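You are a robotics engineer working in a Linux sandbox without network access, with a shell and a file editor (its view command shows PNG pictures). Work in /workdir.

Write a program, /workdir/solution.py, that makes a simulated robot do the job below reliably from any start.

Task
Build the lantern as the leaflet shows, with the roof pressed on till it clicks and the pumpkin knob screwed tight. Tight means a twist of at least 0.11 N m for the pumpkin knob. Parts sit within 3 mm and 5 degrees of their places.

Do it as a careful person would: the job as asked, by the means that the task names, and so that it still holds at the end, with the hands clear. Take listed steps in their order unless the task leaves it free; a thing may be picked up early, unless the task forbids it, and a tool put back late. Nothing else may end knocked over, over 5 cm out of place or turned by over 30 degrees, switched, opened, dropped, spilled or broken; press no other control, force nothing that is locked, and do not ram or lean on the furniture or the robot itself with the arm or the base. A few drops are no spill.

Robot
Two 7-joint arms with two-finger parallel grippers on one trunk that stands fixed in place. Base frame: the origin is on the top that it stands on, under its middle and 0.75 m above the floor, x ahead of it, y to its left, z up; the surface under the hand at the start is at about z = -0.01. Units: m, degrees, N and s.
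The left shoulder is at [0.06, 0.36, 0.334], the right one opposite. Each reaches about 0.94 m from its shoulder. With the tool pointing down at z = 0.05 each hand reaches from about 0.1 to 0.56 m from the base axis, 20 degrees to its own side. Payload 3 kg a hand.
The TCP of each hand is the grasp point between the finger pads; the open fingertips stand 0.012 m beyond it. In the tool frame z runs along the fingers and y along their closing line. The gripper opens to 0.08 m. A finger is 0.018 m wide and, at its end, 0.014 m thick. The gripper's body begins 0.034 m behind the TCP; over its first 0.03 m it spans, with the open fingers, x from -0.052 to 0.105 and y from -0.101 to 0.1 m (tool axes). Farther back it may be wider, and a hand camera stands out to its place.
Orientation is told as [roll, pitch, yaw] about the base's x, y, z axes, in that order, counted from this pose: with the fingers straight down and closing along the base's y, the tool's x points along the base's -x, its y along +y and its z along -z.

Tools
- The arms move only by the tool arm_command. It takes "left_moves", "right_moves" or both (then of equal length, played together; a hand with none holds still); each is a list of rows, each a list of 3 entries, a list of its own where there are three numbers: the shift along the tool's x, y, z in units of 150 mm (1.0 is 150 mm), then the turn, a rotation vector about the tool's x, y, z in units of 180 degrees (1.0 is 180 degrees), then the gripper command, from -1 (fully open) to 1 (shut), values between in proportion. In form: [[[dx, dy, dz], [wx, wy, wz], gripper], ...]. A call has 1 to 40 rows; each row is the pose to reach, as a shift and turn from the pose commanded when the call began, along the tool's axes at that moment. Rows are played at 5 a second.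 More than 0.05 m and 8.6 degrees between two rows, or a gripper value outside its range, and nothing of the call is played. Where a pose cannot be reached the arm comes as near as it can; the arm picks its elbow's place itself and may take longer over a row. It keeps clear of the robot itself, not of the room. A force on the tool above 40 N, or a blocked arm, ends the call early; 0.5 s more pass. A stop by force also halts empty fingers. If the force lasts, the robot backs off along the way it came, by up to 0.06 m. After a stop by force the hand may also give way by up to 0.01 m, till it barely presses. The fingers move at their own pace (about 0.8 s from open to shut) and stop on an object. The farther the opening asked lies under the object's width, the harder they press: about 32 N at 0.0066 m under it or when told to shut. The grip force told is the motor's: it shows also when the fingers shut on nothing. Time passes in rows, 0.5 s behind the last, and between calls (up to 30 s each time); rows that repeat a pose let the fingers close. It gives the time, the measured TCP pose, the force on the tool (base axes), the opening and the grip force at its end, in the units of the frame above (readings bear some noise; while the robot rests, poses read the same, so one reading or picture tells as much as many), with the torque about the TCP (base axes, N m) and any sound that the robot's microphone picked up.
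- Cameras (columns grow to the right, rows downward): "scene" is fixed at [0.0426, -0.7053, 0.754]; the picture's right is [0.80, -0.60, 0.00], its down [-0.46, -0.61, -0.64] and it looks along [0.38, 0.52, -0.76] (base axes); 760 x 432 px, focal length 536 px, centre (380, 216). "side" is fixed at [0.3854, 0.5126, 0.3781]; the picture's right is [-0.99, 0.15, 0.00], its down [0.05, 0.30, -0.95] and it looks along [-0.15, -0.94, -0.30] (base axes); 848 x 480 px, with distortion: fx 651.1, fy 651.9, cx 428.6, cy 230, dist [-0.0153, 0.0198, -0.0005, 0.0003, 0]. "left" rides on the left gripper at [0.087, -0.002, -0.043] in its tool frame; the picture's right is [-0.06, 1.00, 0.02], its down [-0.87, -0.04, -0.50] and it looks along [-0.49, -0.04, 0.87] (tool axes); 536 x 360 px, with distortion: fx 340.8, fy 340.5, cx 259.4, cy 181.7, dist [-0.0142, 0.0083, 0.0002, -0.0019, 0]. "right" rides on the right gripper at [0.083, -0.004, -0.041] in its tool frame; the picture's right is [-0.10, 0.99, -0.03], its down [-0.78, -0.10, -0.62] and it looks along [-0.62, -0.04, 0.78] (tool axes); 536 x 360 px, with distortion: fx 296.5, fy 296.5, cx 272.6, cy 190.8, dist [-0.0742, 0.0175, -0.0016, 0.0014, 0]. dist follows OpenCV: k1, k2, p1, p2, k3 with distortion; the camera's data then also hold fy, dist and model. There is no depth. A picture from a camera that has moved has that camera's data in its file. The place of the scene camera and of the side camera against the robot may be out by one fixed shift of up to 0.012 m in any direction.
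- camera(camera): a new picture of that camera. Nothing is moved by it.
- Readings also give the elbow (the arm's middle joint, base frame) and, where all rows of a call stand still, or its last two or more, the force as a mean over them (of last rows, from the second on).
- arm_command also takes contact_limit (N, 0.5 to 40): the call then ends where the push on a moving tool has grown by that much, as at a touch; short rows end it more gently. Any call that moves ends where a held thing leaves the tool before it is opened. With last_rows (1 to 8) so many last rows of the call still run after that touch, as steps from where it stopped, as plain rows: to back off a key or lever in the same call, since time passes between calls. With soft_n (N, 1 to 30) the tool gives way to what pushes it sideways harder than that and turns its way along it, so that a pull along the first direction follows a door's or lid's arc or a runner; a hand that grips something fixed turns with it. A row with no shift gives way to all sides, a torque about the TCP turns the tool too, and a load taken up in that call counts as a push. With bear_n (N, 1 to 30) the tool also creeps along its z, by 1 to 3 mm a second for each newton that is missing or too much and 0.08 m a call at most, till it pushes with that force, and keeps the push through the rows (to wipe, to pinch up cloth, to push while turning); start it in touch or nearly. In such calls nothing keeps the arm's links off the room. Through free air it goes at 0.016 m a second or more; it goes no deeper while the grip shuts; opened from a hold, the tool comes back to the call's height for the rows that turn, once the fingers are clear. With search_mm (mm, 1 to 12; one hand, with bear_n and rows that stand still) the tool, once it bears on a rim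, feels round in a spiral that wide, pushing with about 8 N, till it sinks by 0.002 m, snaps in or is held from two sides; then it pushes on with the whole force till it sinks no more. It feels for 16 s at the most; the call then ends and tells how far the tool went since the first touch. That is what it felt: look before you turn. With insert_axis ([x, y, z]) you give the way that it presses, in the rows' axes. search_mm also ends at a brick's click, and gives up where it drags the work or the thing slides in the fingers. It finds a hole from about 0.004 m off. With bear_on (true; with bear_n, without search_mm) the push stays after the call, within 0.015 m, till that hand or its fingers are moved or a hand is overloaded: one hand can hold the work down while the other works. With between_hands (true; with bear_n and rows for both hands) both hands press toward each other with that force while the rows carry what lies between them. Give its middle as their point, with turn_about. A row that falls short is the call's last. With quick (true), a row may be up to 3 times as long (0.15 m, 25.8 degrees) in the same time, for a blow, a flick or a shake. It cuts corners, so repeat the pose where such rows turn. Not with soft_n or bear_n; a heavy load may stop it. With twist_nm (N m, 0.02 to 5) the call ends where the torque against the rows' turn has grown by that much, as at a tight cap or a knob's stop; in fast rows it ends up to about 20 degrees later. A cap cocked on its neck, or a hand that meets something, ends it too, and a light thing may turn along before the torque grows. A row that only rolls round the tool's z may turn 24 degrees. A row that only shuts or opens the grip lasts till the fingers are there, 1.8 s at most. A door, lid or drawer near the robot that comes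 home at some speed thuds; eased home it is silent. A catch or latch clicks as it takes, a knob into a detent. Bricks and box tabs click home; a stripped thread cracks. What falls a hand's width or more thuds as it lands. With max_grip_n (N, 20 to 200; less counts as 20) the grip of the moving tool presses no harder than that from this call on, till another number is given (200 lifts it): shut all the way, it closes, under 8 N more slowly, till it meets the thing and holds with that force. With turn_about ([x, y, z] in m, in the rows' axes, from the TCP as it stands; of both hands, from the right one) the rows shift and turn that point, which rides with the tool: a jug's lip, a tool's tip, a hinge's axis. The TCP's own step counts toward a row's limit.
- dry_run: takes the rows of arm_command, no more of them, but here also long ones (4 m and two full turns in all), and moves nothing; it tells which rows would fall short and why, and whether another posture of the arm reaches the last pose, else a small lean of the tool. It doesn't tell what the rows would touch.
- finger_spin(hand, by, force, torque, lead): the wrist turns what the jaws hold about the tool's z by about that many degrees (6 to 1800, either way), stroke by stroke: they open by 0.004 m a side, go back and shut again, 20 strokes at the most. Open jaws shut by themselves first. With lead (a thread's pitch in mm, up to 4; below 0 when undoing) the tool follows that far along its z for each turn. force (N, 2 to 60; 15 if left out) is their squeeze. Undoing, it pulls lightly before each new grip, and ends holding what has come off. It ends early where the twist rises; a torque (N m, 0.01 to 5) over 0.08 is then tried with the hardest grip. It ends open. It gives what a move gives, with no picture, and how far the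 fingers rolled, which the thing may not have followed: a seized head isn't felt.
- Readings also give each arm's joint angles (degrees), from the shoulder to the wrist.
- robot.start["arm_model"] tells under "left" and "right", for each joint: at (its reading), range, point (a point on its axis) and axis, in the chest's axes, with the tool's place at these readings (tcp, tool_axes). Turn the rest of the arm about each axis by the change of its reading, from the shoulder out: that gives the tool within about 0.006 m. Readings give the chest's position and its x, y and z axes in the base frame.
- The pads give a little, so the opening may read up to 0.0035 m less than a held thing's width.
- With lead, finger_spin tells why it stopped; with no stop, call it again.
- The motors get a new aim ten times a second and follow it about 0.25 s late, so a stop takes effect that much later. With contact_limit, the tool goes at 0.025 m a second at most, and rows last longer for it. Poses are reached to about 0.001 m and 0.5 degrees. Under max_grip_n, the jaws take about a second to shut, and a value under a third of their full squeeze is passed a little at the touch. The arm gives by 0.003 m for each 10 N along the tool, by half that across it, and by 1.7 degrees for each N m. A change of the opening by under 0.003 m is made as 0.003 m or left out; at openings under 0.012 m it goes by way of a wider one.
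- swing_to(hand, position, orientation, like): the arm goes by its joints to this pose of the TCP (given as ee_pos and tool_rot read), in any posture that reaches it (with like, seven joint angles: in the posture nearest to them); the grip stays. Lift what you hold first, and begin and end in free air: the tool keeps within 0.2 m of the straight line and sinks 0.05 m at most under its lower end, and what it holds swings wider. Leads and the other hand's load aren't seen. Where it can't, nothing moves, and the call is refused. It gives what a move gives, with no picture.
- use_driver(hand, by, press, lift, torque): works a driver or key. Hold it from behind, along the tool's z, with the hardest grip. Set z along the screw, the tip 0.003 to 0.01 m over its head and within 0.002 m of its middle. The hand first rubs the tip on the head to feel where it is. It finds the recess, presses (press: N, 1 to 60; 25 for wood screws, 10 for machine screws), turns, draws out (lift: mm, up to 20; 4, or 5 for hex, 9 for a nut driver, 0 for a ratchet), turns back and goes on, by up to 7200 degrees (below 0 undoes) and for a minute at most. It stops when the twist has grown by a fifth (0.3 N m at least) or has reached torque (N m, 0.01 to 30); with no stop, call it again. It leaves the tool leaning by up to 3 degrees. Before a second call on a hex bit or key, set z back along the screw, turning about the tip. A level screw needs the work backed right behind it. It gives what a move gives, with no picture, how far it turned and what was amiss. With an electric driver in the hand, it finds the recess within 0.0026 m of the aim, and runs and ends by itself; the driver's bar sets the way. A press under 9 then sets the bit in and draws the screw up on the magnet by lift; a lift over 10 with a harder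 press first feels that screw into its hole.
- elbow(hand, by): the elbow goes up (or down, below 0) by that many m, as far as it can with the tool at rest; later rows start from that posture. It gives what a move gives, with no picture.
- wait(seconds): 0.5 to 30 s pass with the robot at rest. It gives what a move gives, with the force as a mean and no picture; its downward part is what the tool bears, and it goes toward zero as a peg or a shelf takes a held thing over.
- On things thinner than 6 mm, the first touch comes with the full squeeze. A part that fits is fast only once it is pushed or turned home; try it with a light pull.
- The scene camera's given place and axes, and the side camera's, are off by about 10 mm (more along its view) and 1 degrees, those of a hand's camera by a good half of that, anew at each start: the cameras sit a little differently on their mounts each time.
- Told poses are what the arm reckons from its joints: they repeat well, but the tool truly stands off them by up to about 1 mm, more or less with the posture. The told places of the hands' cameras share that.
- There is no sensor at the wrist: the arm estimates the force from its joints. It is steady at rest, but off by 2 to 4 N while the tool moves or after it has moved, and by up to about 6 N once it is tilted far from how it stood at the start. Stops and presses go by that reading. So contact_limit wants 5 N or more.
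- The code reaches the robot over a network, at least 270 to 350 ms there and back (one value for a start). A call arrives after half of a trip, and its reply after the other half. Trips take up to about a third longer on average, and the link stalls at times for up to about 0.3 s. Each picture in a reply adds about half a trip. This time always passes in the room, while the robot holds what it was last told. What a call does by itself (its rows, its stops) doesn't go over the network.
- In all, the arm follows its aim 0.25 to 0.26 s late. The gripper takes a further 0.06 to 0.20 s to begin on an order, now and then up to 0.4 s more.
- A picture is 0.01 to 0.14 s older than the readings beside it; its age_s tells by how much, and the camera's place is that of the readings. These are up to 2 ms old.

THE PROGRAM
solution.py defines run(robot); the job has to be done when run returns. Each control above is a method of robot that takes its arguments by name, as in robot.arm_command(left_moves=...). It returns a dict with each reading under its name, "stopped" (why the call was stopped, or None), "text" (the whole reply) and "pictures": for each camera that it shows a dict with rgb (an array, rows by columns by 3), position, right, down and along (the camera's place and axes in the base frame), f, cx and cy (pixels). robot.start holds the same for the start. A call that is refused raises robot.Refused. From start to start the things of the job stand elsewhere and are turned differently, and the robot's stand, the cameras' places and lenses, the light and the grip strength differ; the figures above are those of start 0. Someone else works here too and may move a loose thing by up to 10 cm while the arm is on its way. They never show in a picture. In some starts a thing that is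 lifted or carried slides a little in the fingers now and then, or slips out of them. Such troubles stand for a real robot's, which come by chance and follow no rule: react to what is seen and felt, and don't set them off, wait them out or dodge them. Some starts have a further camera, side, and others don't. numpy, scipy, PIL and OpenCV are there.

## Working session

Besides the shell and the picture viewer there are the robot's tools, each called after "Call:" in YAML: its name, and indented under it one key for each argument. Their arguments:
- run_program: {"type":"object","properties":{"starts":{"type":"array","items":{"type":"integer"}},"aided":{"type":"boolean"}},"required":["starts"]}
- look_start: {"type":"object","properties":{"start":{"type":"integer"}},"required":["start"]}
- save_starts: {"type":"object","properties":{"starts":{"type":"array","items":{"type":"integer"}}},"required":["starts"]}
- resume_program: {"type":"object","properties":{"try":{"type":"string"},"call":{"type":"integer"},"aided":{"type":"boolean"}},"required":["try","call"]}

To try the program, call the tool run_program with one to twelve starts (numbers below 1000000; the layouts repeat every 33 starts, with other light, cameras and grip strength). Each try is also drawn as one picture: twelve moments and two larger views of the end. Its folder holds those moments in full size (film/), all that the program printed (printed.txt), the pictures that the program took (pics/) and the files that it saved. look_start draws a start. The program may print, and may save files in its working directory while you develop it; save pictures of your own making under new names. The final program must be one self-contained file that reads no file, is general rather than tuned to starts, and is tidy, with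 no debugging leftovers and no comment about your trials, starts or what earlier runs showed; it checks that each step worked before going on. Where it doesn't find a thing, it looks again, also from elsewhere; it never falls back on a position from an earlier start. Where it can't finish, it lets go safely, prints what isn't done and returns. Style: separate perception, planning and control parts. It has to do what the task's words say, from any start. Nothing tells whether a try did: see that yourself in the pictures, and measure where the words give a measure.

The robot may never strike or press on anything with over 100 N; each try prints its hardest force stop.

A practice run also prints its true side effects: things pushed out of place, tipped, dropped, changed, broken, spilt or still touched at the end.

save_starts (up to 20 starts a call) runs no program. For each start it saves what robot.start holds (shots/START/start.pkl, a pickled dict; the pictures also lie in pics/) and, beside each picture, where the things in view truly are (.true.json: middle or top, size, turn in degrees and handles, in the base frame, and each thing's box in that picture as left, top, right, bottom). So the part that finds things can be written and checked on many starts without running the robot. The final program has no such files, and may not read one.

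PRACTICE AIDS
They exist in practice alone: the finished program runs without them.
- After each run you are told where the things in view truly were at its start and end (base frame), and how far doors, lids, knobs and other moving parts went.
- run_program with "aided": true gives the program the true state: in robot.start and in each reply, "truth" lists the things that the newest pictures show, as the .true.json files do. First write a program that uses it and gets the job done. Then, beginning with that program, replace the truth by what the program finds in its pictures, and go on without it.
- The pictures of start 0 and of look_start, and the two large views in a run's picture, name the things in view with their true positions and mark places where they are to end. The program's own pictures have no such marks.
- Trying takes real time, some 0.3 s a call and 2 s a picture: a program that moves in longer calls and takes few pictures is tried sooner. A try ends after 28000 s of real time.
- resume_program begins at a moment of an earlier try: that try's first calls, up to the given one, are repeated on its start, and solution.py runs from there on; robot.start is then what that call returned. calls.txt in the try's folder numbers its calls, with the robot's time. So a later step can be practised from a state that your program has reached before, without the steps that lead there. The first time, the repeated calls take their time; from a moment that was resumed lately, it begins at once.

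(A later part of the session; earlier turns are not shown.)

```bash
cd /workdir && cat src/22_belief.py src/24_search.py src/28_scene.py
```

```text
def spread(x, y, z, roll=0.0, pitch=0.0, yaw=0.0):
    """The doubt about a pose in its own axes, from millimetres and degrees."""
    return np.array([x * MM, y * MM, z * MM, roll * DEG, pitch * DEG, yaw * DEG])


class Belief:
    """Uncertain poses, each given in its parent's frame, with their joint covariance.

    Its nodes are the table, the parts, each hand's camera mount (named as the hand)
    and the stances: where a tool truly stood when a picture was taken.
    """

    def __init__(self, poses=(), parents=(), cov=np.zeros((0, 0))):
        self.poses, self.parents, self.cov = dict(poses), dict(parents), cov.copy()

    def copy(self):
        return Belief(self.poses, self.parents, self.cov)

    def parts(self):
        return [node for node in self.poses if node in SHAPES]

    def rows(self, node):
        return 6 * list(self.poses).index(node) + np.arange(6)

    def put(self, node, parent, local, doubt):
        if node in self.poses:
            self.drop(node)
        self.poses[node], self.parents[node] = local, parent
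        self.cov = np.pad(self.cov, (0, 6))
        self.loosen(node, doubt)

    def drop(self, node):
        rows = self.rows(node)
        self.cov = np.delete(np.delete(self.cov, rows, 0), rows, 1)
        del self.poses[node], self.parents[node]

    def loosen(self, node, doubt):
        rows = self.rows(node)
        self.cov[rows, rows] += doubt ** 2

    def inherit(self, node, source, share):
        """Lets a share of the source's error be part of the node's error too."""
        self.cov[self.rows(node)] += share * self.cov[self.rows(source)]
        self.cov[:, self.rows(node)] += share * self.cov[:, self.rows(source)]

    def chain(self, node):
        return [] if node is None else self.chain(self.parents[node]) + [node]

    def children(self, node):
        return [part for part in self.parts() if self.parents[part] == node]

    def place(self, node):
        parent = self.parents[node]
        return self.poses[node] if parent is None else self.place(parent) @ self.poses[node]

    def places(self):
        return {part: self.place(part) for part in self.parts()}

    def camera(self, view):
        return self.poses[view.stance] @ view.bracket @ self.poses[view.hand]


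def visible_outline(belief, view, name, spacing=4):
    """A part's colour borders as the view should show them, in the part's frame."""
    shape, place, camera = SHAPES[name], belief.place(name), belief.camera(view)
    eye = apply(inverse(place), camera[:3, 3])
    pixel = np.linalg.norm(eye - shape.middle) / view.lens[0, 0]
    others = [(SHAPES[part], inverse(there) @ place) for part, there in belief.places().items() if part != name]
    points, outward, colours = shape.outline(eye, spacing * pixel, 1.5 * pixel, others)
    shown = view.project(camera, apply(place, points))[1]
    return points[shown], outward[shown], colours[shown]


def in_view(belief, view, name):
    shape = SHAPES[name]
    corners = np.array(list(itertools.product(*zip(shape.low, shape.middle, shape.high))))
    return view.project(belief.camera(view), apply(belief.place(name), corners))[1].mean()


def edge_terms(belief, view, name, outline, reach):
    """What the view shows at each border point, and the slope of its misfit in pixels along the state."""
    place, camera = belief.place(name), belief.camera(view)
    points, outward = apply(place, outline[0]), outline[1] @ place[:3, :3].T
    seen, normal = apply(inverse(camera), points), (outward @ camera[:3, :3])[:, :2]
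    borders = view.borders(view.project(camera, points)[0], unit(normal), outline[2], reach)
    slopes = np.zeros((len(points), len(belief.cov)))
    movers = [(node, belief.place(node), 1) for node in belief.chain(name)]
    for node, frame, sign in movers + [(view.stance, belief.poses[view.stance], -1), (view.hand, camera, -1)]:
        along = outward @ frame[:3, :3]
        slopes[:, belief.rows(node)] += sign * np.hstack([along, np.cross(apply(inverse(frame), points), along)])
    return *borders, slopes * (view.lens[0, 0] / seen[:, 2] / np.linalg.norm(normal, axis=1))[:, None]


def fit(prior, views, names, reaches=(8, 5, 3, 2, 2)):
    """Moves the belief until the parts' outlines lie on the edges in the views.

    Returns the new belief and, for each part, an array with a row for each view: the numbers of
    border points that were confirmed, that were looked for, and that showed the colour but no edge.
    """
    belief, size = prior.copy(), len(prior.cov)
    step = np.zeros(size)
    for count, reach in enumerate(reaches):
        if count in (0, len(reaches) - 2):
            outlines = {(k, name): visible_outline(belief, view, name)
                        for k, view in enumerate(views) for name in names if in_view(belief, view, name)}
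        stiffness, pull = np.zeros((size, size)), np.zeros(size)
        tally = {name: np.zeros((len(views), 3)) for name in names}
        for (k, name), outline in outlines.items():
            if len(outline[0]):
                misfit, confidence, filled, slopes = edge_terms(belief, views[k], name, outline, reach)
                met = (confidence > 0.15) & (abs(misfit) < 1.3)
                tally[name][k] = met.sum(), len(met), (filled & ~met).sum()
                weight = confidence / (1 + (4 * misfit / reach) ** 2)
                if belief.parents[name] == "table":
                    weight[outline[0][:, 2] < MM] *= 0.2  # the contact shadow blurs a part's foot
                weight /= 0.5 + weight.sum() / 80  # errors along one outline are not independent
                stiffness += slopes.T @ (slopes * weight[:, None])
                pull += slopes.T @ (weight * misfit)
        belief.cov = np.linalg.solve(np.eye(size) + prior.cov @ stiffness, prior.cov)
        step = belief.cov @ (pull + stiffness @ step)
        belief.poses = {node: local @ nudge(move)
                        for (node, local), move in zip(prior.poses.items(), step.reshape(-1, 6))}
    belief.cov = (belief.cov + belief.cov.T) / 2
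    return belief, tally


def support(counts, excuse=0.0):
    """The share of an outline that was confirmed; a handful of points counts for little.

    Shadow, gloss or a backdrop of the same colour can hide an edge: that much of such points is excused.
    """
    confirmed, sought, edgeless = np.reshape(counts, (-1, 3)).sum(0)
    return confirmed / (sought - excuse * edgeless + 5)


# What gives a part away from afar: colours, the height at which they show, and their patch's size.
CUES = {"frame": ((GOLD, 0.02, 0.016), (BLACK, 0.014, 0.035)),
        "holder": tuple((colour, 0.055, 0.06) for colour in PANES.values()),
        "roof": ((BLACK, 0.015, 0.035),), "candle": ((CREAM, 0.035, 0.014),), "knob": ((ORANGE, 0.013, 0.011),),
        **{name: ((colour, 0.02, 0.03),) for name, colour in PANES.items()}}
SYMMETRY = {"frame": 4, "roof": 4, "candle": 24, "knob": 24, "holder": 2, **dict.fromkeys(PANES, 2)}
IN_HOLDER = spread(1.5, 0.7, 0.7, 5, 0.3, 0.7)
SEATED = spread(0.5, 0.5, 3, 0.7, 0.7, 0.5)
CONFIRMED, STILL_THERE = 0.55, 0.42  # shares of an outline: to find a part, and to keep it


def play(name, parent, local):
    """The doubt about a part at rest: it is small for the ways in which its support holds it."""
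    if parent != "table":
        return IN_HOLDER if parent == "holder" else SEATED
    up = abs(local[2, :3])
    flat = up.max() > np.cos(0.3 * DEG) and apply(local, SHAPES[name].skin)[:, 2].min() < 0.002
    doubt = spread(*(6 - 5.8 * up), *(6 * up)) if flat else spread(6, 6, 6, 8, 8, 8)
    return doubt * (1, 1, 1, 1, 1, SYMMETRY[name] < 24)


def table_grid(corners, cell, z):
    xs, ys = (np.arange(low, high, cell) for low, high in np.transpose(corners))
    return np.stack(np.meshgrid(xs, ys, [z], indexing="ij"), -1)[:, :, 0]


def colour_at(belief, views, colour, points):
    """How much the points show the colour, as a mean over the views that see them."""
    total, count = np.zeros((2,) + points.shape[:-1])
    for view in views:
        pixels, shown = view.project(belief.camera(view), points)
        if shown.any():
            total[shown] += likeness(colour, view.colours(pixels[shown]))
            count += shown
    return total / np.maximum(count, min(2, len(views)))


def likely_spots(belief, views, name, count, cell=0.005):
    """The places on the table that have the most of the part's colours in a patch of its size."""
    grid = table_grid(TABLE, cell, belief.place("table")[2, 3])
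    cue = 1.0
    for colour, height, size in CUES[name]:
        like = colour_at(belief, views, colour, grid + height * UP)
        patch, around = (ndimage.gaussian_filter(like, k * size / cell) for k in (1, 1.8))
        cue = cue * np.maximum(patch - around, 0.1 * patch)
    peaks = (cue == ndimage.maximum_filter(cue, 9)) & (cue > 0.1 ** len(CUES[name]) * cue.max())
    return grid[peaks][np.argsort(-cue[peaks])[:count]]


def nearest_views(belief, views, spot, count):
    """The views that show the place best."""
    ring = spot + turn(2, np.arange(8) * np.pi / 4) @ (0.04, 0, 0.03)
    merit = np.array([view.project(belief.camera(view), ring)[1].mean() ** 2
                      / np.linalg.norm(belief.camera(view)[:3, 3] - spot) for view in views])
    return [views[k] for k in np.argsort(-merit)[:count] if merit[k] > 0]


def best_overlay(belief, views, shape, guesses):
    """The guessed pose, and shift of it, whose outline best divides the shape's colours from others."""
    span = 0.35 * shape.radius + 0.005
    shifts = table_grid([(-span, -span), (span, span)], span / 6.5, 0.0).reshape(-1, 3)
    scores = np.zeros((len(guesses), len(shifts)))
    for (k, guess), view in itertools.product(enumerate(guesses), views):
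        camera = belief.camera(view)
        rim = span / 8
        points, outward, colours = shape.outline(apply(inverse(guess), camera[:3, 3]), shape.radius / 8, rim)
        sides = apply(guess, [points - rim * outward, points + rim * outward])
        pixels, shown = view.project(camera, np.swapaxes(sides, 0, 1)[:, :, None] + shifts)
        like = likenesses(colours, view.colours(pixels))
        scores[k] += ((like[:, 0] - like[:, 1]) * shown.all(1)).mean(0)
    k, shift = np.unravel_index(scores.argmax(), scores.shape)
    return shifted(guesses[k], shifts[shift])


def fill_holder(belief, views, panes):
    """Puts each pane into the holder's slot that shows its colour."""
    upper_half = np.array(list(itertools.product(np.linspace(-0.04, 0.04, 7), (-0.003, 0.003), (0.06, 0.072))))
    spots = np.array([apply(belief.place("holder") @ slot, upper_half) for slot in HOLDER_SLOTS])
    match = np.array([colour_at(belief, views, PANES[pane], spots).mean(1) for pane in panes])
    for pane, slot in zip(panes, linear_sum_assignment(-match)[1]):
        belief.put(pane, "holder", HOLDER_SLOTS[slot], IN_HOLDER)


def group_of(belief, name):
    """The part with all that it carries: their names, and one shape for them."""
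    if name not in belief.poses:
        return ([name, *PANES], FULL_HOLDER) if name == "holder" else ([name], SHAPES[name])
    group, back = [part for part in belief.parts() if name in belief.chain(part)], inverse(belief.place(name))
    return group, Shape(*(Solid(solid.colour, apply(back @ belief.place(part), solid.corners))
                          for part in group for solid in SHAPES[part].solids))


def standing_guesses(prior, views, name):
    """Poses in which the part, with all that it carries, may stand upright on the table."""
    group, shape = group_of(prior, name)
    spots, yaws = likely_spots(prior, views, name, 10), np.arange(0, 2 * np.pi / SYMMETRY[name], 15 * DEG)
    if name in prior.poses and len(group) > 1:
        spots = prior.place(name)[:3, 3] + table_grid([(-0.1, -0.1), (0.11, 0.11)], 0.066, 0.0).reshape(-1, 3)
        yaws = yaw_of(prior.place(name)) + np.arange(-3, 4) * 15 * DEG
    taken = [prior.place(part)[:3, 3] for part in prior.children("table") if part != name]
    for spot in spots:
        near = nearest_views(prior, views, spot, 3)
        if near and all(np.linalg.norm(spot - place) > 0.03 for place in taken):
            yield best_overlay(prior, near, shape, pose(spot, turn(2, yaws)))


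def put_to_test(prior, views, name, parent, guess):
    """Fits the part from a guessed pose. Returns the share of its outline that is confirmed, and the belief."""
    belief, near, local = prior.copy(), nearest_views(prior, views, guess[:3, 3], 5), inverse(prior.place(parent)) @ guess
    belief.put(name, parent, local, play(name, parent, local))
    if name == "holder" and name not in prior.poses:
        fill_holder(belief, near or views, list(PANES))
    elif name == "holder":
        for pane in belief.children(name):
            belief.loosen(pane, IN_HOLDER)
    belief, tally = fit(belief, near, group_of(prior, name)[0], (10, 7, 4, 2, 2))
    shown = any(in_view(belief, view, name) > 0.75 for view in near)
    return shown * np.mean([support(counts) for counts in tally.values() if counts.any()] or [0]), belief


def find(prior, views, name, fallen):
    """Searches the table for a part. Returns the belief with it, or None."""
    found = list(fallen_trials(prior, views, name)) if fallen else []
    if not fallen or name in ("candle", "roof"):
        found += [put_to_test(prior, views, name, "table", guess) for guess in standing_guesses(prior, views, name)]
    share, belief = max(found, key=lambda entry: entry[0], default=(0, None))
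    DEBUG("find", name, [entry[0] for entry in found])
    return belief if share > CONFIRMED else None


class Scene:
    """What is known about the table: where the parts are and what else stands there."""

    STANCE = spread(0.5, 0.5, 0.5, 0.08, 0.08, 0.08)
    GRIP = spread(0.5, 0.1, 0.5, 0.15, 0.5, 0.15)

    def __init__(self):
        self.belief, self.stances, self.serial = Belief(), {}, itertools.count()
        self.clutter, self.mapped, self.homes, self.fallen = np.zeros((0, 4)), False, {}, set()
        self.missing = [name for name in CUES if name not in PANES]
        self.excuse, self.caution, self.held_width = 0.0, 1.0, 0.0
        self.belief.put("table", None, pose((0, 0, -0.005)), spread(0, 0, 8))
        for hand in HANDS:
            self.belief.put(hand, None, pose(), spread(4, 4, 5, 0.5, 0.5, 0.5))

    def level(self):
        return self.belief.place("table")[2, 3]

    def seat(self, name):
        return self.belief.place(SEATS[name][0]) @ SEATS[name][1]

    def place(self, name):
        """The part's pose; a pane that leans in the holder gives way, and counts as upright."""
        place = self.belief.place(name)
        if self.belief.parents[name] != "holder":
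            return place
        return upright(*apply(place, 0.005 * UP) - 0.005 * UP, yaw_of(place))

    def base_of(self, name):
        """The thing on the table that carries the part, or the part itself."""
        return self.belief.chain(name)[1]

    def held(self, hand):
        """The part in this hand, if any."""
        holds = hand in self.stances and self.belief.parents.get("grip") == self.stances[hand][0]
        return self.belief.children("grip")[0] if holds else None

    def grasp(self, name):
        """The tool's pose in the frame of the part that it holds."""
        return inverse(self.belief.poses["grip"] @ self.belief.poses[name])

    def stand(self, hand, q, told):
        """Notes a hand's posture. The error of its told pose changes as far as the posture does."""
        belief, node = self.belief, next(self.serial)
        if hand in self.stances:
            old, old_q, old_told = self.stances[hand]
            share = np.exp(-np.linalg.norm(q - old_q) / (200 * DEG) - 0.01)
            kept = blend(pose(), inverse(old_told) @ belief.poses[old], share)
            belief.put(node, None, told @ kept, self.STANCE * np.sqrt(1 - share ** 2))
            belief.inherit(node, old, share)
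            belief.parents = {child: node if parent == old else parent for child, parent in belief.parents.items()}
        else:
            belief.put(node, None, told, self.STANCE)
        self.stances[hand] = node, q, told
        return node

    def play(self, name):
        return play(name, self.belief.parents[name], self.belief.poses[name])

    def take(self, hand, name, grasp, width):
        self.belief.put("grip", self.stances[hand][0], pose(), self.GRIP)
        self.belief.put(name, "grip", inverse(grasp), np.zeros(6))
        self.fallen -= {name} - {"knob"}  # how a round knob sits in the fingers cannot be seen well enough
        self.held_width = width
        self.unsettle(name)

    def leave(self, name, parent, local):
        """Notes that the part now stands on the table or in another part."""
        if self.belief.parents[name] == "grip":
            self.belief.drop("grip")
        self.belief.put(name, parent, local, play(name, parent, local) / (1 + 2 * (parent == "roof")))

    def miss(self, name):
        """Notes that the thing that carries the part has to be found again."""
        if self.belief.parents[name] != "grip" and self.base_of(name) not in self.missing:
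            self.missing.append(self.base_of(name))

    def lose(self, name):
        """Notes that the part may have fallen."""
        self.leave(name, "table", pose(self.belief.place(name)[:3, 3] * (1, 1, 0)))
        self.fallen.add(name)
        self.miss(name)

    def unsettle(self, name, scale=1.0):
        """Allows for the part to have slipped in the fingers or to have been nudged."""
        parent = self.belief.parents[name]
        if parent == "grip":
            wobble = 3 * (self.held_width != WIDTHS[name])
            self.belief.loosen("grip", scale * spread(2, 0, 2, wobble, 0.3 if name == "knob" else 3))
            self.belief.loosen(name, scale * spread(0, 0, 0, yaw=4 * (name == "roof")))
        else:
            self.belief.loosen(self.base_of(name), scale * 0.3 * self.play(self.base_of(name)))
            if parent != "table":
                self.belief.loosen(name, min(scale, 1) * self.play(name))

    def update(self, views, names):
        """Takes in the views. Returns those of the named parts, and of their bases, that should show but do not."""
        trials, parents, doubtful = [], self.belief.parents, []
        bases = [self.base_of(name) for name in names if parents[name] != "grip"]
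        for reaches in ((12, 8, 5, 3, 2, 2), (30, 22, 15, 10, 6, 3, 2, 2)):
            for name in doubtful:
                self.unsettle(name, 3)
            belief, tally = fit(self.belief, views, self.belief.parts(), reaches)
            DEBUG("update", views, belief, tally, names)
            shares = {part: support(counts, self.excuse if parents[part] == "table" else 0.7) for part, counts in tally.items()}
            shown = [part for part, counts in tally.items() if counts[:, 1].sum() > 20]
            sought = [part for part in (*bases, *names) if part in shown or part in bases and part in names]
            trials.append((sum(support(tally[part]) for part in sought) - 0.09 * len(trials), self.belief.copy(), reaches, belief, shares))
            doubtful = [part for part in dict.fromkeys(sought) if support(tally[part]) < CONFIRMED]
            if not doubtful:
                break
        _, prior, reaches, self.belief, shares = max(trials, key=lambda trial: trial[0])
        confirmed = [part for part, share in shares.items() if share > STILL_THERE]
        if set(shown) - set(confirmed):
            self.belief = fit(prior, views, confirmed, reaches)[0]
        return [part for part in sought if part not in confirmed]

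    def lower(self, name, depth):
        """Notes that the part should have sunk by that much."""
        self.belief.poses[name] = shifted(self.belief.poses[name], -depth * UP)
        self.belief.loosen(name, np.pad((0.2, 0.2, 0.7), (0, 3)) * depth)

    def turned_along(self, views, angle):
        """Follows the frame, which may have turned clockwise by up to that angle. Returns how far it did."""
        self.age()
        before, trials = self.belief.poses["frame"], []
        group = [part for part in self.belief.parts() if "frame" in self.belief.chain(part)]
        for guess in np.arange(0, max(angle - 8 * DEG, -85 * DEG), -8 * DEG):
            prior = self.belief.copy()
            prior.poses["frame"] = before @ pose(rot=turn(2, guess))
            prior.loosen("frame", 0.3 * self.play("frame"))
            belief, tally = fit(prior, views, group, (12, 8, 5, 3, 2, 2))
            trials.append((support(np.vstack(list(tally.values()))), belief))
            DEBUG("update", views, belief, tally, [])
            if trials[-1][0] > 0.62:
                break
        self.belief = max(trials, key=lambda trial: trial[0])[1]
        return wrap(yaw_of(inverse(before) @ self.belief.poses["frame"]), np.pi / 2)

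    def age(self):
        """Lets old measurements fade, so that an error in them does not last."""
        belief, current = self.belief, [stance[0] for stance in self.stances.values()]
        for node in [node for node in belief.poses if isinstance(node, int) and node not in current]:
            belief.drop(node)
        for part in belief.children("table"):
            belief.loosen(part, 0.015 * self.play(part))
        for pane in belief.children("holder"):
            belief.loosen(pane, 0.25 * IN_HOLDER)

    def search(self, views, name):
        """Looks for a part anywhere on the table."""
        belief = find(self.belief, views, name, name in self.fallen)
        if belief:
            dragged = self.belief.place(name)[:3, 3] - self.homes[name] if name in self.homes else 0
            self.belief, self.homes[name] = belief, belief.place(name)[:3, 3] - dragged
            self.missing = [thing for thing in self.missing if thing != name]
        return belief is not None

    def obstacles(self, without=()):
        """Points on everything, but for the given nodes and what they carry."""
        parts = [part for part in self.belief.parts() if not set(self.belief.chain(part)) & set(without)]
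        return np.vstack([self.clutter[self.clutter[:, 3] <= self.caution, :3]]
                         + [apply(self.place(part), SHAPES[part].skin) for part in parts])
```

```bash
cd /workdir && cat src/44_builder.py
```

```text
def rim_of(name):
    """Points round the part's foot, in its frame."""
    half = SHAPES[name].high
    return np.array([(half[0], 0, 0), (-half[0], 0, 0), (0, half[1], 0), (0, -half[1], 0)])


def nearest_alike(name, place, now):
    """Of the poses in which the part looks as it does in the place, the one nearest to its present pose."""
    spin = yaw_of(inverse(place) @ now)
    return place @ pose(rot=turn(2, spin - wrap(spin, 2 * np.pi / SYMMETRY[name]) * (SYMMETRY[name] < 24)))


class Builder:
    """The steps of the job."""

    RUN_UP = nudge(spread(6, 6, 0, 1.5, 1.5, 2))
    POISE, PROBE, PATIENCE = 0.0025, 0.004, 30
    AIMS = [nudge(spread(x, y, 0, yaw=yaw)) for x, y, yaw in
            ((0, 0, 0), (0, 0, 0), (0, 0.5, 0), (0, -0.5, 0), (0.7, 0, 0), (-0.7, 0, 0), (0, 0, 0.8), (0, 0, -0.8))]

    def __init__(self, robot):
        self.rig, self.scene = Rig(robot), Scene()
        self.planner = Planner(self.rig.arms, self.scene)
        self.mover = Mover(self.rig, self.scene, self.planner)
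        self.watcher = Watcher(self.mover)
        self.done, self.fast, self.stopovers, self.drags, self.tries = [], set(), [], 0, 0

    def holding(self, hand, width):
        return max(width - 0.005, 0.4 * width) < self.rig.width(hand) < width + 0.0025

    def check_grip(self, hand, name):
        if not self.holding(hand, self.scene.held_width):
            self.mover.note(hand)
            DEBUG("slip", name, self)
            self.scene.lose(name)
            self.rig.grip(hand, opening_for(self.scene.held_width))
            raise Setback(f"the {name} slipped out of the fingers")

    def confirm(self, hands, *names):
        """Looks at the parts. What has moved is noted for a search, and the step starts afresh."""
        scene = self.scene
        for name in self.watcher.look(hands, *names):
            if name == names[0] and scene.belief.parents[name] != "grip" and scene.excuse and name != scene.base_of(name):
                scene.lose(name)
            scene.miss(name)
            scene.excuse = min(scene.excuse + 0.5, 1)
            raise Setback(f"the {name} was not where it had been")

    def check_way(self, hand, planned, *poses):
        if not self.rig.can_go(hand, *poses):
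            self.planner.refused[hand].append(planned)
            raise Setback(f"the {hand} arm cannot go on from this posture")

    def approach(self, move):
        """Brings the fingers to the part, with two looks at it on the way in. Tells whether nothing was in the way."""
        rig, scene, hand, name = self.rig, self.scene, move.hand, move.name
        rig.grip(hand, opening_for(move.width))
        planned = scene.place(name) @ move.grasp
        if not scene.held(other(hand)):
            self.mover.travel(hand, move.postures)
        elif not self.mover.visit(hand, move.postures[:1]):
            self.planner.refused[hand].append(planned)
            raise NoWay(f"the {hand} hand finds no way to the other")
        for distance in (NEAR, 0):
            self.confirm([hand], name)
            tool = scene.place(name) @ move.grasp
            if gap(tool, planned)[0] > 0.008 or gap(tool, planned)[1] > 12 * DEG:
                raise Setback(f"the {name} has shifted")
            if distance:
                self.check_way(hand, planned, backed(tool, distance), tool)
            if rig.go(hand, backed(tool, distance), step=0.005, contact_limit=10):
                self.planner.refused[hand].append(planned)
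                return False
        return True

    def touch_down(self, hand):
        """Lowers the hand by a millimetre at a time until it bears on something. Tells whether it does."""
        rig, forces = self.rig, []
        while len(forces) < 2 * HOVER / MM:
            rig.go(hand, shifted(rig.aim[hand], -MM * UP), hold=3)
            forces.append(rig.force(hand)[2])
            if forces[-1] > forces[0] + 2.5:
                return True
        return False

    def seize(self, move):
        """Closes the fingers on a part or, for a move with no width, sets their tips on it."""
        rig, hand = self.rig, move.hand
        if self.approach(move):
            rig.grip(hand, 0)
            if self.holding(hand, move.width) if move.width else self.touch_down(hand):
                return
            rig.grip(hand, opening_for(move.width))
        rig.go(hand, backed(rig.aim[hand], 2 * NEAR))
        self.scene.miss(move.name)
        raise Setback(f"the {hand} hand did not get hold of the {move.name}")

    def pick(self, move):
        self.seize(move)
        self.scene.take(move.hand, move.name, move.grasp, move.width)
        raised = shifted(self.rig.aim[move.hand], HOP * UP)
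        self.rig.go(move.hand, raised, backed(raised, APPROACH - HOP), step=0.008)
        self.scene.caution, self.tries = 1.0, 0
        self.check_grip(move.hand, move.name)

    def hand_over(self, give, take):
        """Passes the held part into the other hand."""
        rig, scene, name = self.rig, self.scene, give.name
        self.mover.travel(give.hand, give.postures[::-1])
        self.check_grip(give.hand, name)
        scene.unsettle(name)
        self.watcher.look([give.hand], name)
        scene.unsettle(name, 0.5)
        self.seize(take)
        scene.take(take.hand, name, inverse(scene.place(name)) @ rig.aim[take.hand], take.width)
        rig.grip(give.hand, opening_for(give.width))
        rig.go(give.hand, backed(rig.aim[give.hand], APPROACH), step=0.008)

    def let_go(self, move):
        self.rig.grip(move.hand, min(move.width + 0.013, opening_for(move.width)))
        raised = shifted(self.rig.aim[move.hand], HOP * UP)
        self.rig.go(move.hand, raised, backed(raised, RETREAT))

    def drag(self, move):
        """Slides a part over the table, together with what it stands in."""
        rig, scene, hand = self.rig, self.scene, move.hand
        carrier, shift = scene.base_of(move.name), (move.place - scene.place(move.name))[:3, 3]
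        self.seize(move)
        self.drags += 1
        start = rig.tool(hand)
        rig.go(hand, shifted(rig.aim[hand], shift), step=0.003, contact_limit=22)
        scene.belief.poses[carrier] = shifted(scene.belief.poses[carrier], (rig.tool(hand) - start)[:3, 3] * (1, 1, 0))
        for part in scene.belief.children(carrier):
            scene.unsettle(part)
        self.let_go(move)
        scene.caution = 1.0
        if carrier == move.name:
            scene.lose(carrier)
        else:
            self.confirm([hand], move.name)

    def put_aside(self, move):
        """Stands the held part on the table."""
        rig, scene, hand, name = self.rig, self.scene, move.hand, move.name
        self.mover.travel(hand, move.postures)
        self.check_grip(hand, name)
        self.check_way(hand, move.place @ move.grasp, move.place @ move.grasp)
        scene.unsettle(name)
        self.watcher.look([hand], name)
        tool = move.place @ scene.grasp(name)
        if not rig.go(hand, shifted(tool, 0.02 * UP), shifted(tool, 0.005 * UP), step=0.005, contact_limit=10):
            rig.go(hand, tool, step=0.001, contact_limit=10)
        scene.leave(name, "table", inverse(scene.belief.place("table")) @ move.place)
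        if name in scene.fallen:
            scene.miss(name)
        self.let_go(move)

    def watch_joint(self, move):
        """Brings the other hand's camera to where it sees the part meet its seat from a second side."""
        mouth = shifted(move.place, (HANDLING[move.name].entry + self.POISE) * UP)
        tool, arm = mouth @ move.grasp, self.rig.arms[move.hand]
        own_side = unit(tool[:3, 0] * (1, 1, 0))
        poised = arm.follow(move.postures[-1:], tool[None])[0] + np.outer(STROKE if move.name == "knob" else 0, np.eye(7)[6])
        rise = {"candle": 0.5, "roof": 0.25, "knob": 0.25}.get(move.name, 0.45)
        targets = apply(mouth, rim_of(move.name) * (0.5 if move.name == "roof" else 1))

        def wish(outward):
            return 4 * ramp(abs(outward @ own_side), 0.45, 1) + 5 * ramp(abs(outward[:, 2] - rise), 0.1, 0.6)

        postures = self.planner.viewpoints(other(move.hand), self.rig.joints(other(move.hand)),
                                           np.vstack([self.rig.joints(move.hand), move.postures, poised]), targets, 0.19, wish)
        return [move.hand] + [other(move.hand)] * self.mover.visit(other(move.hand), postures)

    def misfit(self, name, height=0.0, offset=pose()):
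        """The pose at that height over the part's seat, and the way from the rim of its foot to there."""
        now = self.scene.belief.place(name)
        goal = nearest_alike(name, shifted(self.scene.seat(name) @ offset, height * UP), now)
        return goal, apply(goal, rim_of(name)) - apply(now, rim_of(name))

    def heights(self, name):
        """How high the rim of the part's foot is over its seat."""
        return -self.misfit(name)[1][:, 2]

    def seated(self, name):
        goal, off = self.misfit(name)
        return (np.hypot(*off.mean(0)[:2]) < 2.5 * MM and self.heights(name).mean() < 2.5 * MM
                and gap(goal, self.scene.belief.place(name))[1] < 4.5 * DEG)

    def review(self, hand, name, eyes, slip):
        """Measures the held part and the one that takes it afresh."""
        self.check_grip(hand, name)
        self.scene.unsettle(name, slip)
        self.scene.unsettle(SEATS[name][0], 0.2 * slip)
        self.confirm(eyes, name, SEATS[name][0])

    def line_up(self, hand, name, eyes, offset):
        """Poises the part just over its seat. Each try runs up the same way, so that the joints' friction repeats."""
        rig, height = self.rig, HANDLING[name].entry + self.POISE
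        for attempt in range(7):
            goal, off = self.misfit(name, height + 0.004 * (attempt == 0), offset)
            DEBUG("misfit", name, off)
            if attempt > 1 and np.hypot(*off.T[:2]).max() < (0.16 + 0.03 * attempt) * MM and abs(off[:, 2]).max() < MM:
                return
            tool = goal @ inverse(self.scene.belief.place(name)) @ rig.aim[hand]
            tool = blend(rig.aim[hand], tool, 1 if attempt < 2 or abs(off).max() > 1.5 * MM else 0.65)
            run_up = shifted(tool @ self.RUN_UP, 0.016 * UP)
            if rig.go(hand, run_up, shifted(tool, 0.008 * UP), tool, step=0.005, hold=2, contact_limit=12):
                rig.go(hand, shifted(rig.aim[hand], HOP * UP), step=0.005)
                raise Setback(f"the {name} met something on the way to its seat")
            self.review(hand, name, eyes, 0.1)

    def sink(self, hand, name, height, **options):
        return self.rig.go(hand, shifted(self.rig.aim[hand], (height - self.heights(name).mean()) * UP), **options)

    def insert(self, hand, name, eyes):
        """Brings the held part into its seat, and tells whether it could. Later tries aim a little to the sides."""
        rig, entry = self.rig, HANDLING[name].entry
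        drive_home = {"roof": self.press, "knob": self.start_thread}.get(name, self.lower)
        for offset in self.AIMS:
            self.line_up(hand, name, eyes, offset)
            poised = rig.aim[hand]
            self.sink(hand, name, entry - self.PROBE, step=0.002, hold=2)
            self.review(hand, name, eyes, 0.5)
            DEBUG("depth", name, self.misfit(name, entry)[1])
            if self.heights(name).max() < entry - 1.5 * MM and drive_home(hand, name, eyes):
                return True
            rig.go(hand, shifted(poised, 0.004 * UP), step=0.004)
            self.review(hand, name, eyes, 1)
        return False

    def lower(self, hand, name, eyes):
        """Slides the part down its seat. Tells whether it got there."""
        for _ in range(4):
            before = self.heights(name).mean()
            if not self.sink(hand, name, 0.7 * MM, step=0.004, contact_limit=14):
                return True
            self.review(hand, name, eyes, 1)
            if self.heights(name).mean() > before - 0.003:
                break
        return self.heights(name).max() < 0.002

    def press(self, hand, name, eyes):
        """Presses the roof on, harder and harder. Tells whether it clicked."""
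        rig = self.rig
        rig.clicked = False
        seated = shifted(rig.aim[hand], -self.heights(name).mean() * UP)
        for depth in np.arange(0.002, 0.016, 0.002):
            if rig.go(hand, shifted(seated, -depth * UP), step=0.002, hold=2) or rig.clicked:
                break
        rig.go(hand, shifted(rig.aim[hand], rig.force(hand)[2] * rig.GIVE * UP), step=0.003)
        if rig.clicked:
            self.fast.add(name)
        return rig.clicked

    def start_thread(self, hand, name, eyes):
        """Gives the knob its first turn."""
        axis = pose(self.scene.belief.place(name)[:3, 3])
        return not self.rig.go(hand, axis @ pose(rot=turn(2, STROKE[-1])) @ inverse(axis) @ self.rig.aim[hand])

    def stroke(self, hand, name, eyes, middle):
        """Turns the knob on by one grip, in short steps near its seat. Tells whether the lantern turned along."""
        rig, scene, height = self.rig, self.scene, max(self.heights(name).mean(), 0)
        angles = STROKE if height < 2.2 * MM else STROKE[[0, -1]]
        heights = height + LEAD * (angles - angles[0]) * (4 if height > 4.8 * MM else 1)
        tools = pose(scene.seat(name)[:3, 3] + np.outer(heights, UP), turn(2, angles)) @ middle
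        rig.grip(hand, opening_for(WIDTHS[name]))
        rig.go(hand, tools[0])
        rig.grip(hand, 0)
        if not self.holding(hand, WIDTHS[name]):
            raise Setback(f"the {name} came off its stud")
        for tool, angle in zip(tools[1:], np.diff(angles)):
            rig.go(hand, tool, hold=2)
            scene.lower(name, -LEAD * angle)
            along = scene.turned_along(self.watcher.views(*eyes), angle)
            DEBUG("stroke", self.heights(name)[:1], round(along / DEG, 1), rig.twist(hand))
            if along < -3 * DEG:
                return True
        return False

    def screw(self, move, eyes):
        """Runs the knob down and on until the whole lantern turns with it, or the fingers slip round it.

        Either takes at least twice the twist that is asked for.
        """
        yaw = yaw_of(move.place @ move.grasp @ pose(rot=TOOL_DOWN))
        middle = upright(0, 0, 0, yaw) @ plain_grasp(move.name)
        for _ in range(28):
            if self.stroke(move.hand, move.name, eyes, middle):
                break
        if self.heights(move.name).mean() < 2 * MM:
            self.fast.add(move.name)

    def fit(self, move):
        """Takes the held part to its seat and leaves it there; a knob that is on its stud is screwed on."""
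        scene, hand, name = self.scene, move.hand, move.name
        (carrier, local), planned = SEATS[name], move.place @ move.grasp
        self.mover.travel(hand, move.postures)
        self.check_way(hand, planned, planned)
        eyes = self.watch_joint(move)
        if scene.held(hand):
            self.review(hand, name, eyes, 1)
            if not self.insert(hand, name, eyes):
                self.planner.refused[hand].append(planned)
                raise Setback(f"the {name} does not go into its seat")
            scene.leave(name, carrier, shifted(local, self.heights(name).mean() * (name == "knob") * UP))
        else:
            self.confirm(eyes, name)
        try:
            if name == "knob":
                self.screw(move, eyes)
        finally:
            self.let_go(move)
        self.confirm(eyes, name)
        if not self.finished(name):
            raise Setback(f"the {name} is not seated")
        self.done.append(name)

    def finished(self, name):
        DEBUG("seated", name, self.misfit(name)[1])
        return self.seated(name) and (name in self.fast or name not in ("roof", "knob"))

    def stopover(self, hand, name):
        """The move that stands the held part on a free spot, or None."""
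        scene, spots, self.stopovers = self.scene, self.stopovers + self.planner.free_spots(name), []
        moves = (self.planner.set_down(hand, name, scene.held_width, scene.grasp(name), spot, False) for spot in spots)
        return next(filter(None, moves), None)

    def deliver(self, hand, name):
        """Fits the held part or, where the grasp is not right for that, sets it down or hands it over."""
        scene, planner, move = self.scene, self.planner, None
        self.check_grip(hand, name)
        if self.tries > 2 and name not in PANES:
            scene.fallen.add(name)
        if scene.held_width == WIDTHS[name]:
            move = planner.set_down(hand, name, WIDTHS[name], scene.grasp(name), scene.seat(name), True)
        if price(move) > 8 or self.stopovers or name in scene.fallen:
            if name not in PANES and (aside := self.stopover(hand, name)):
                return self.put_aside(aside)
            if name != "roof" and (meeting := planner.handover(hand, name)):
                DEBUG("plan", "handover", *meeting)
                return self.hand_over(*meeting)
        if not move:
            raise Setback(f"the {hand} hand cannot bring the {name} to its seat")
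        self.tries += 1
        return self.fit(move)

    def rework(self, name):
        """Has another look at a part that has been left in its seat, and sets right what is amiss."""
        scene, planner = self.scene, self.planner
        scene.unsettle(name)
        scene.miss(name)
        self.watcher.relocate("frame")
        if self.finished(name):
            self.done.append(name)
        elif name == "knob" and (move := cheapest(
                planner.set_down(hand, name, WIDTHS[name], plain_grasp(name), scene.seat(name), True) for hand in HANDS)):
            self.fit(move)
        elif name == "roof" and name in self.fast and (move := planner.retrieve(name)):
            self.seize(move)
            self.press(move.hand, name, [move.hand])
            self.let_go(move)
        else:
            self.fetch(name)

    def fetch(self, name):
        """Picks the part up, or first makes room for that."""
        scene, planner = self.scene, self.planner
        if self.drags < 6 and (shove := planner.shove(name)):
            DEBUG("plan", "shove", shove)
            return self.drag(shove)
        move = planner.transfer(name, scene.place(name), scene.seat(name))
        relay = planner.relay(name) if price(move) > 4 and name not in PANES else None
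        self.stopovers = [relay.place] if price(relay) + 1 < price(move) else []
        move = relay if self.stopovers else move
        if not move and planner.transfer(name, None, scene.seat(name)):
            move = planner.retrieve(name)
        DEBUG("plan", name, move, relay)
        if move:
            return self.pick(move)
        if scene.caution:
            scene.caution = max(scene.caution - 0.7, 0)
        else:
            self.watcher.survey()
        raise Setback(f"neither hand has room to get the {name} to its seat")

    def advance(self, name):
        """Does the next thing that brings the part nearer to its seat."""
        scene = self.scene
        hand = next(filter(scene.held, HANDS), None)
        if not scene.mapped:
            self.watcher.survey()
        elif scene.missing:
            self.watcher.relocate(scene.missing[0])
        elif hand:
            self.deliver(hand, name)
        elif scene.belief.parents[name] == SEATS[name][0]:
            self.rework(name)
        else:
            self.fetch(name)

    def mount(self, name):
        """Works on one part until it is in its seat. Tells whether it got there."""
        self.drags = self.scene.excuse = 0
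        for _ in range(self.PATIENCE):
            DEBUG("step", name, self)
            try:
                self.advance(name)
            except Setback as setback:
                print("Setback:", setback)
            if name in self.done:
                return True
        return False

    def retire(self):
        """Sets down what is still in a hand and takes both hands clear of the work."""
        for hand in filter(self.scene.held, HANDS):
            with suppress(Setback):
                if move := self.stopover(hand, self.scene.held(hand)):
                    self.put_aside(move)
        for hand in HANDS:
            with suppress(Setback):
                self.mover.draw_back(hand)

    def build(self):
        for hand in HANDS:
            tool = self.rig.aim[hand]
            self.rig.go(hand, shifted(tool, max(0.42 - tool[2, 3], 0) * UP), step=0.03)
        all(map(self.mount, SEATS))
        self.retire()


def run(robot):
    builder = Builder(robot)
    builder.build()
    left_over = [name for name in SEATS if name not in builder.done]
    print("Not fitted: " + ", ".join(left_over) if left_over else "The lantern is built.")
```

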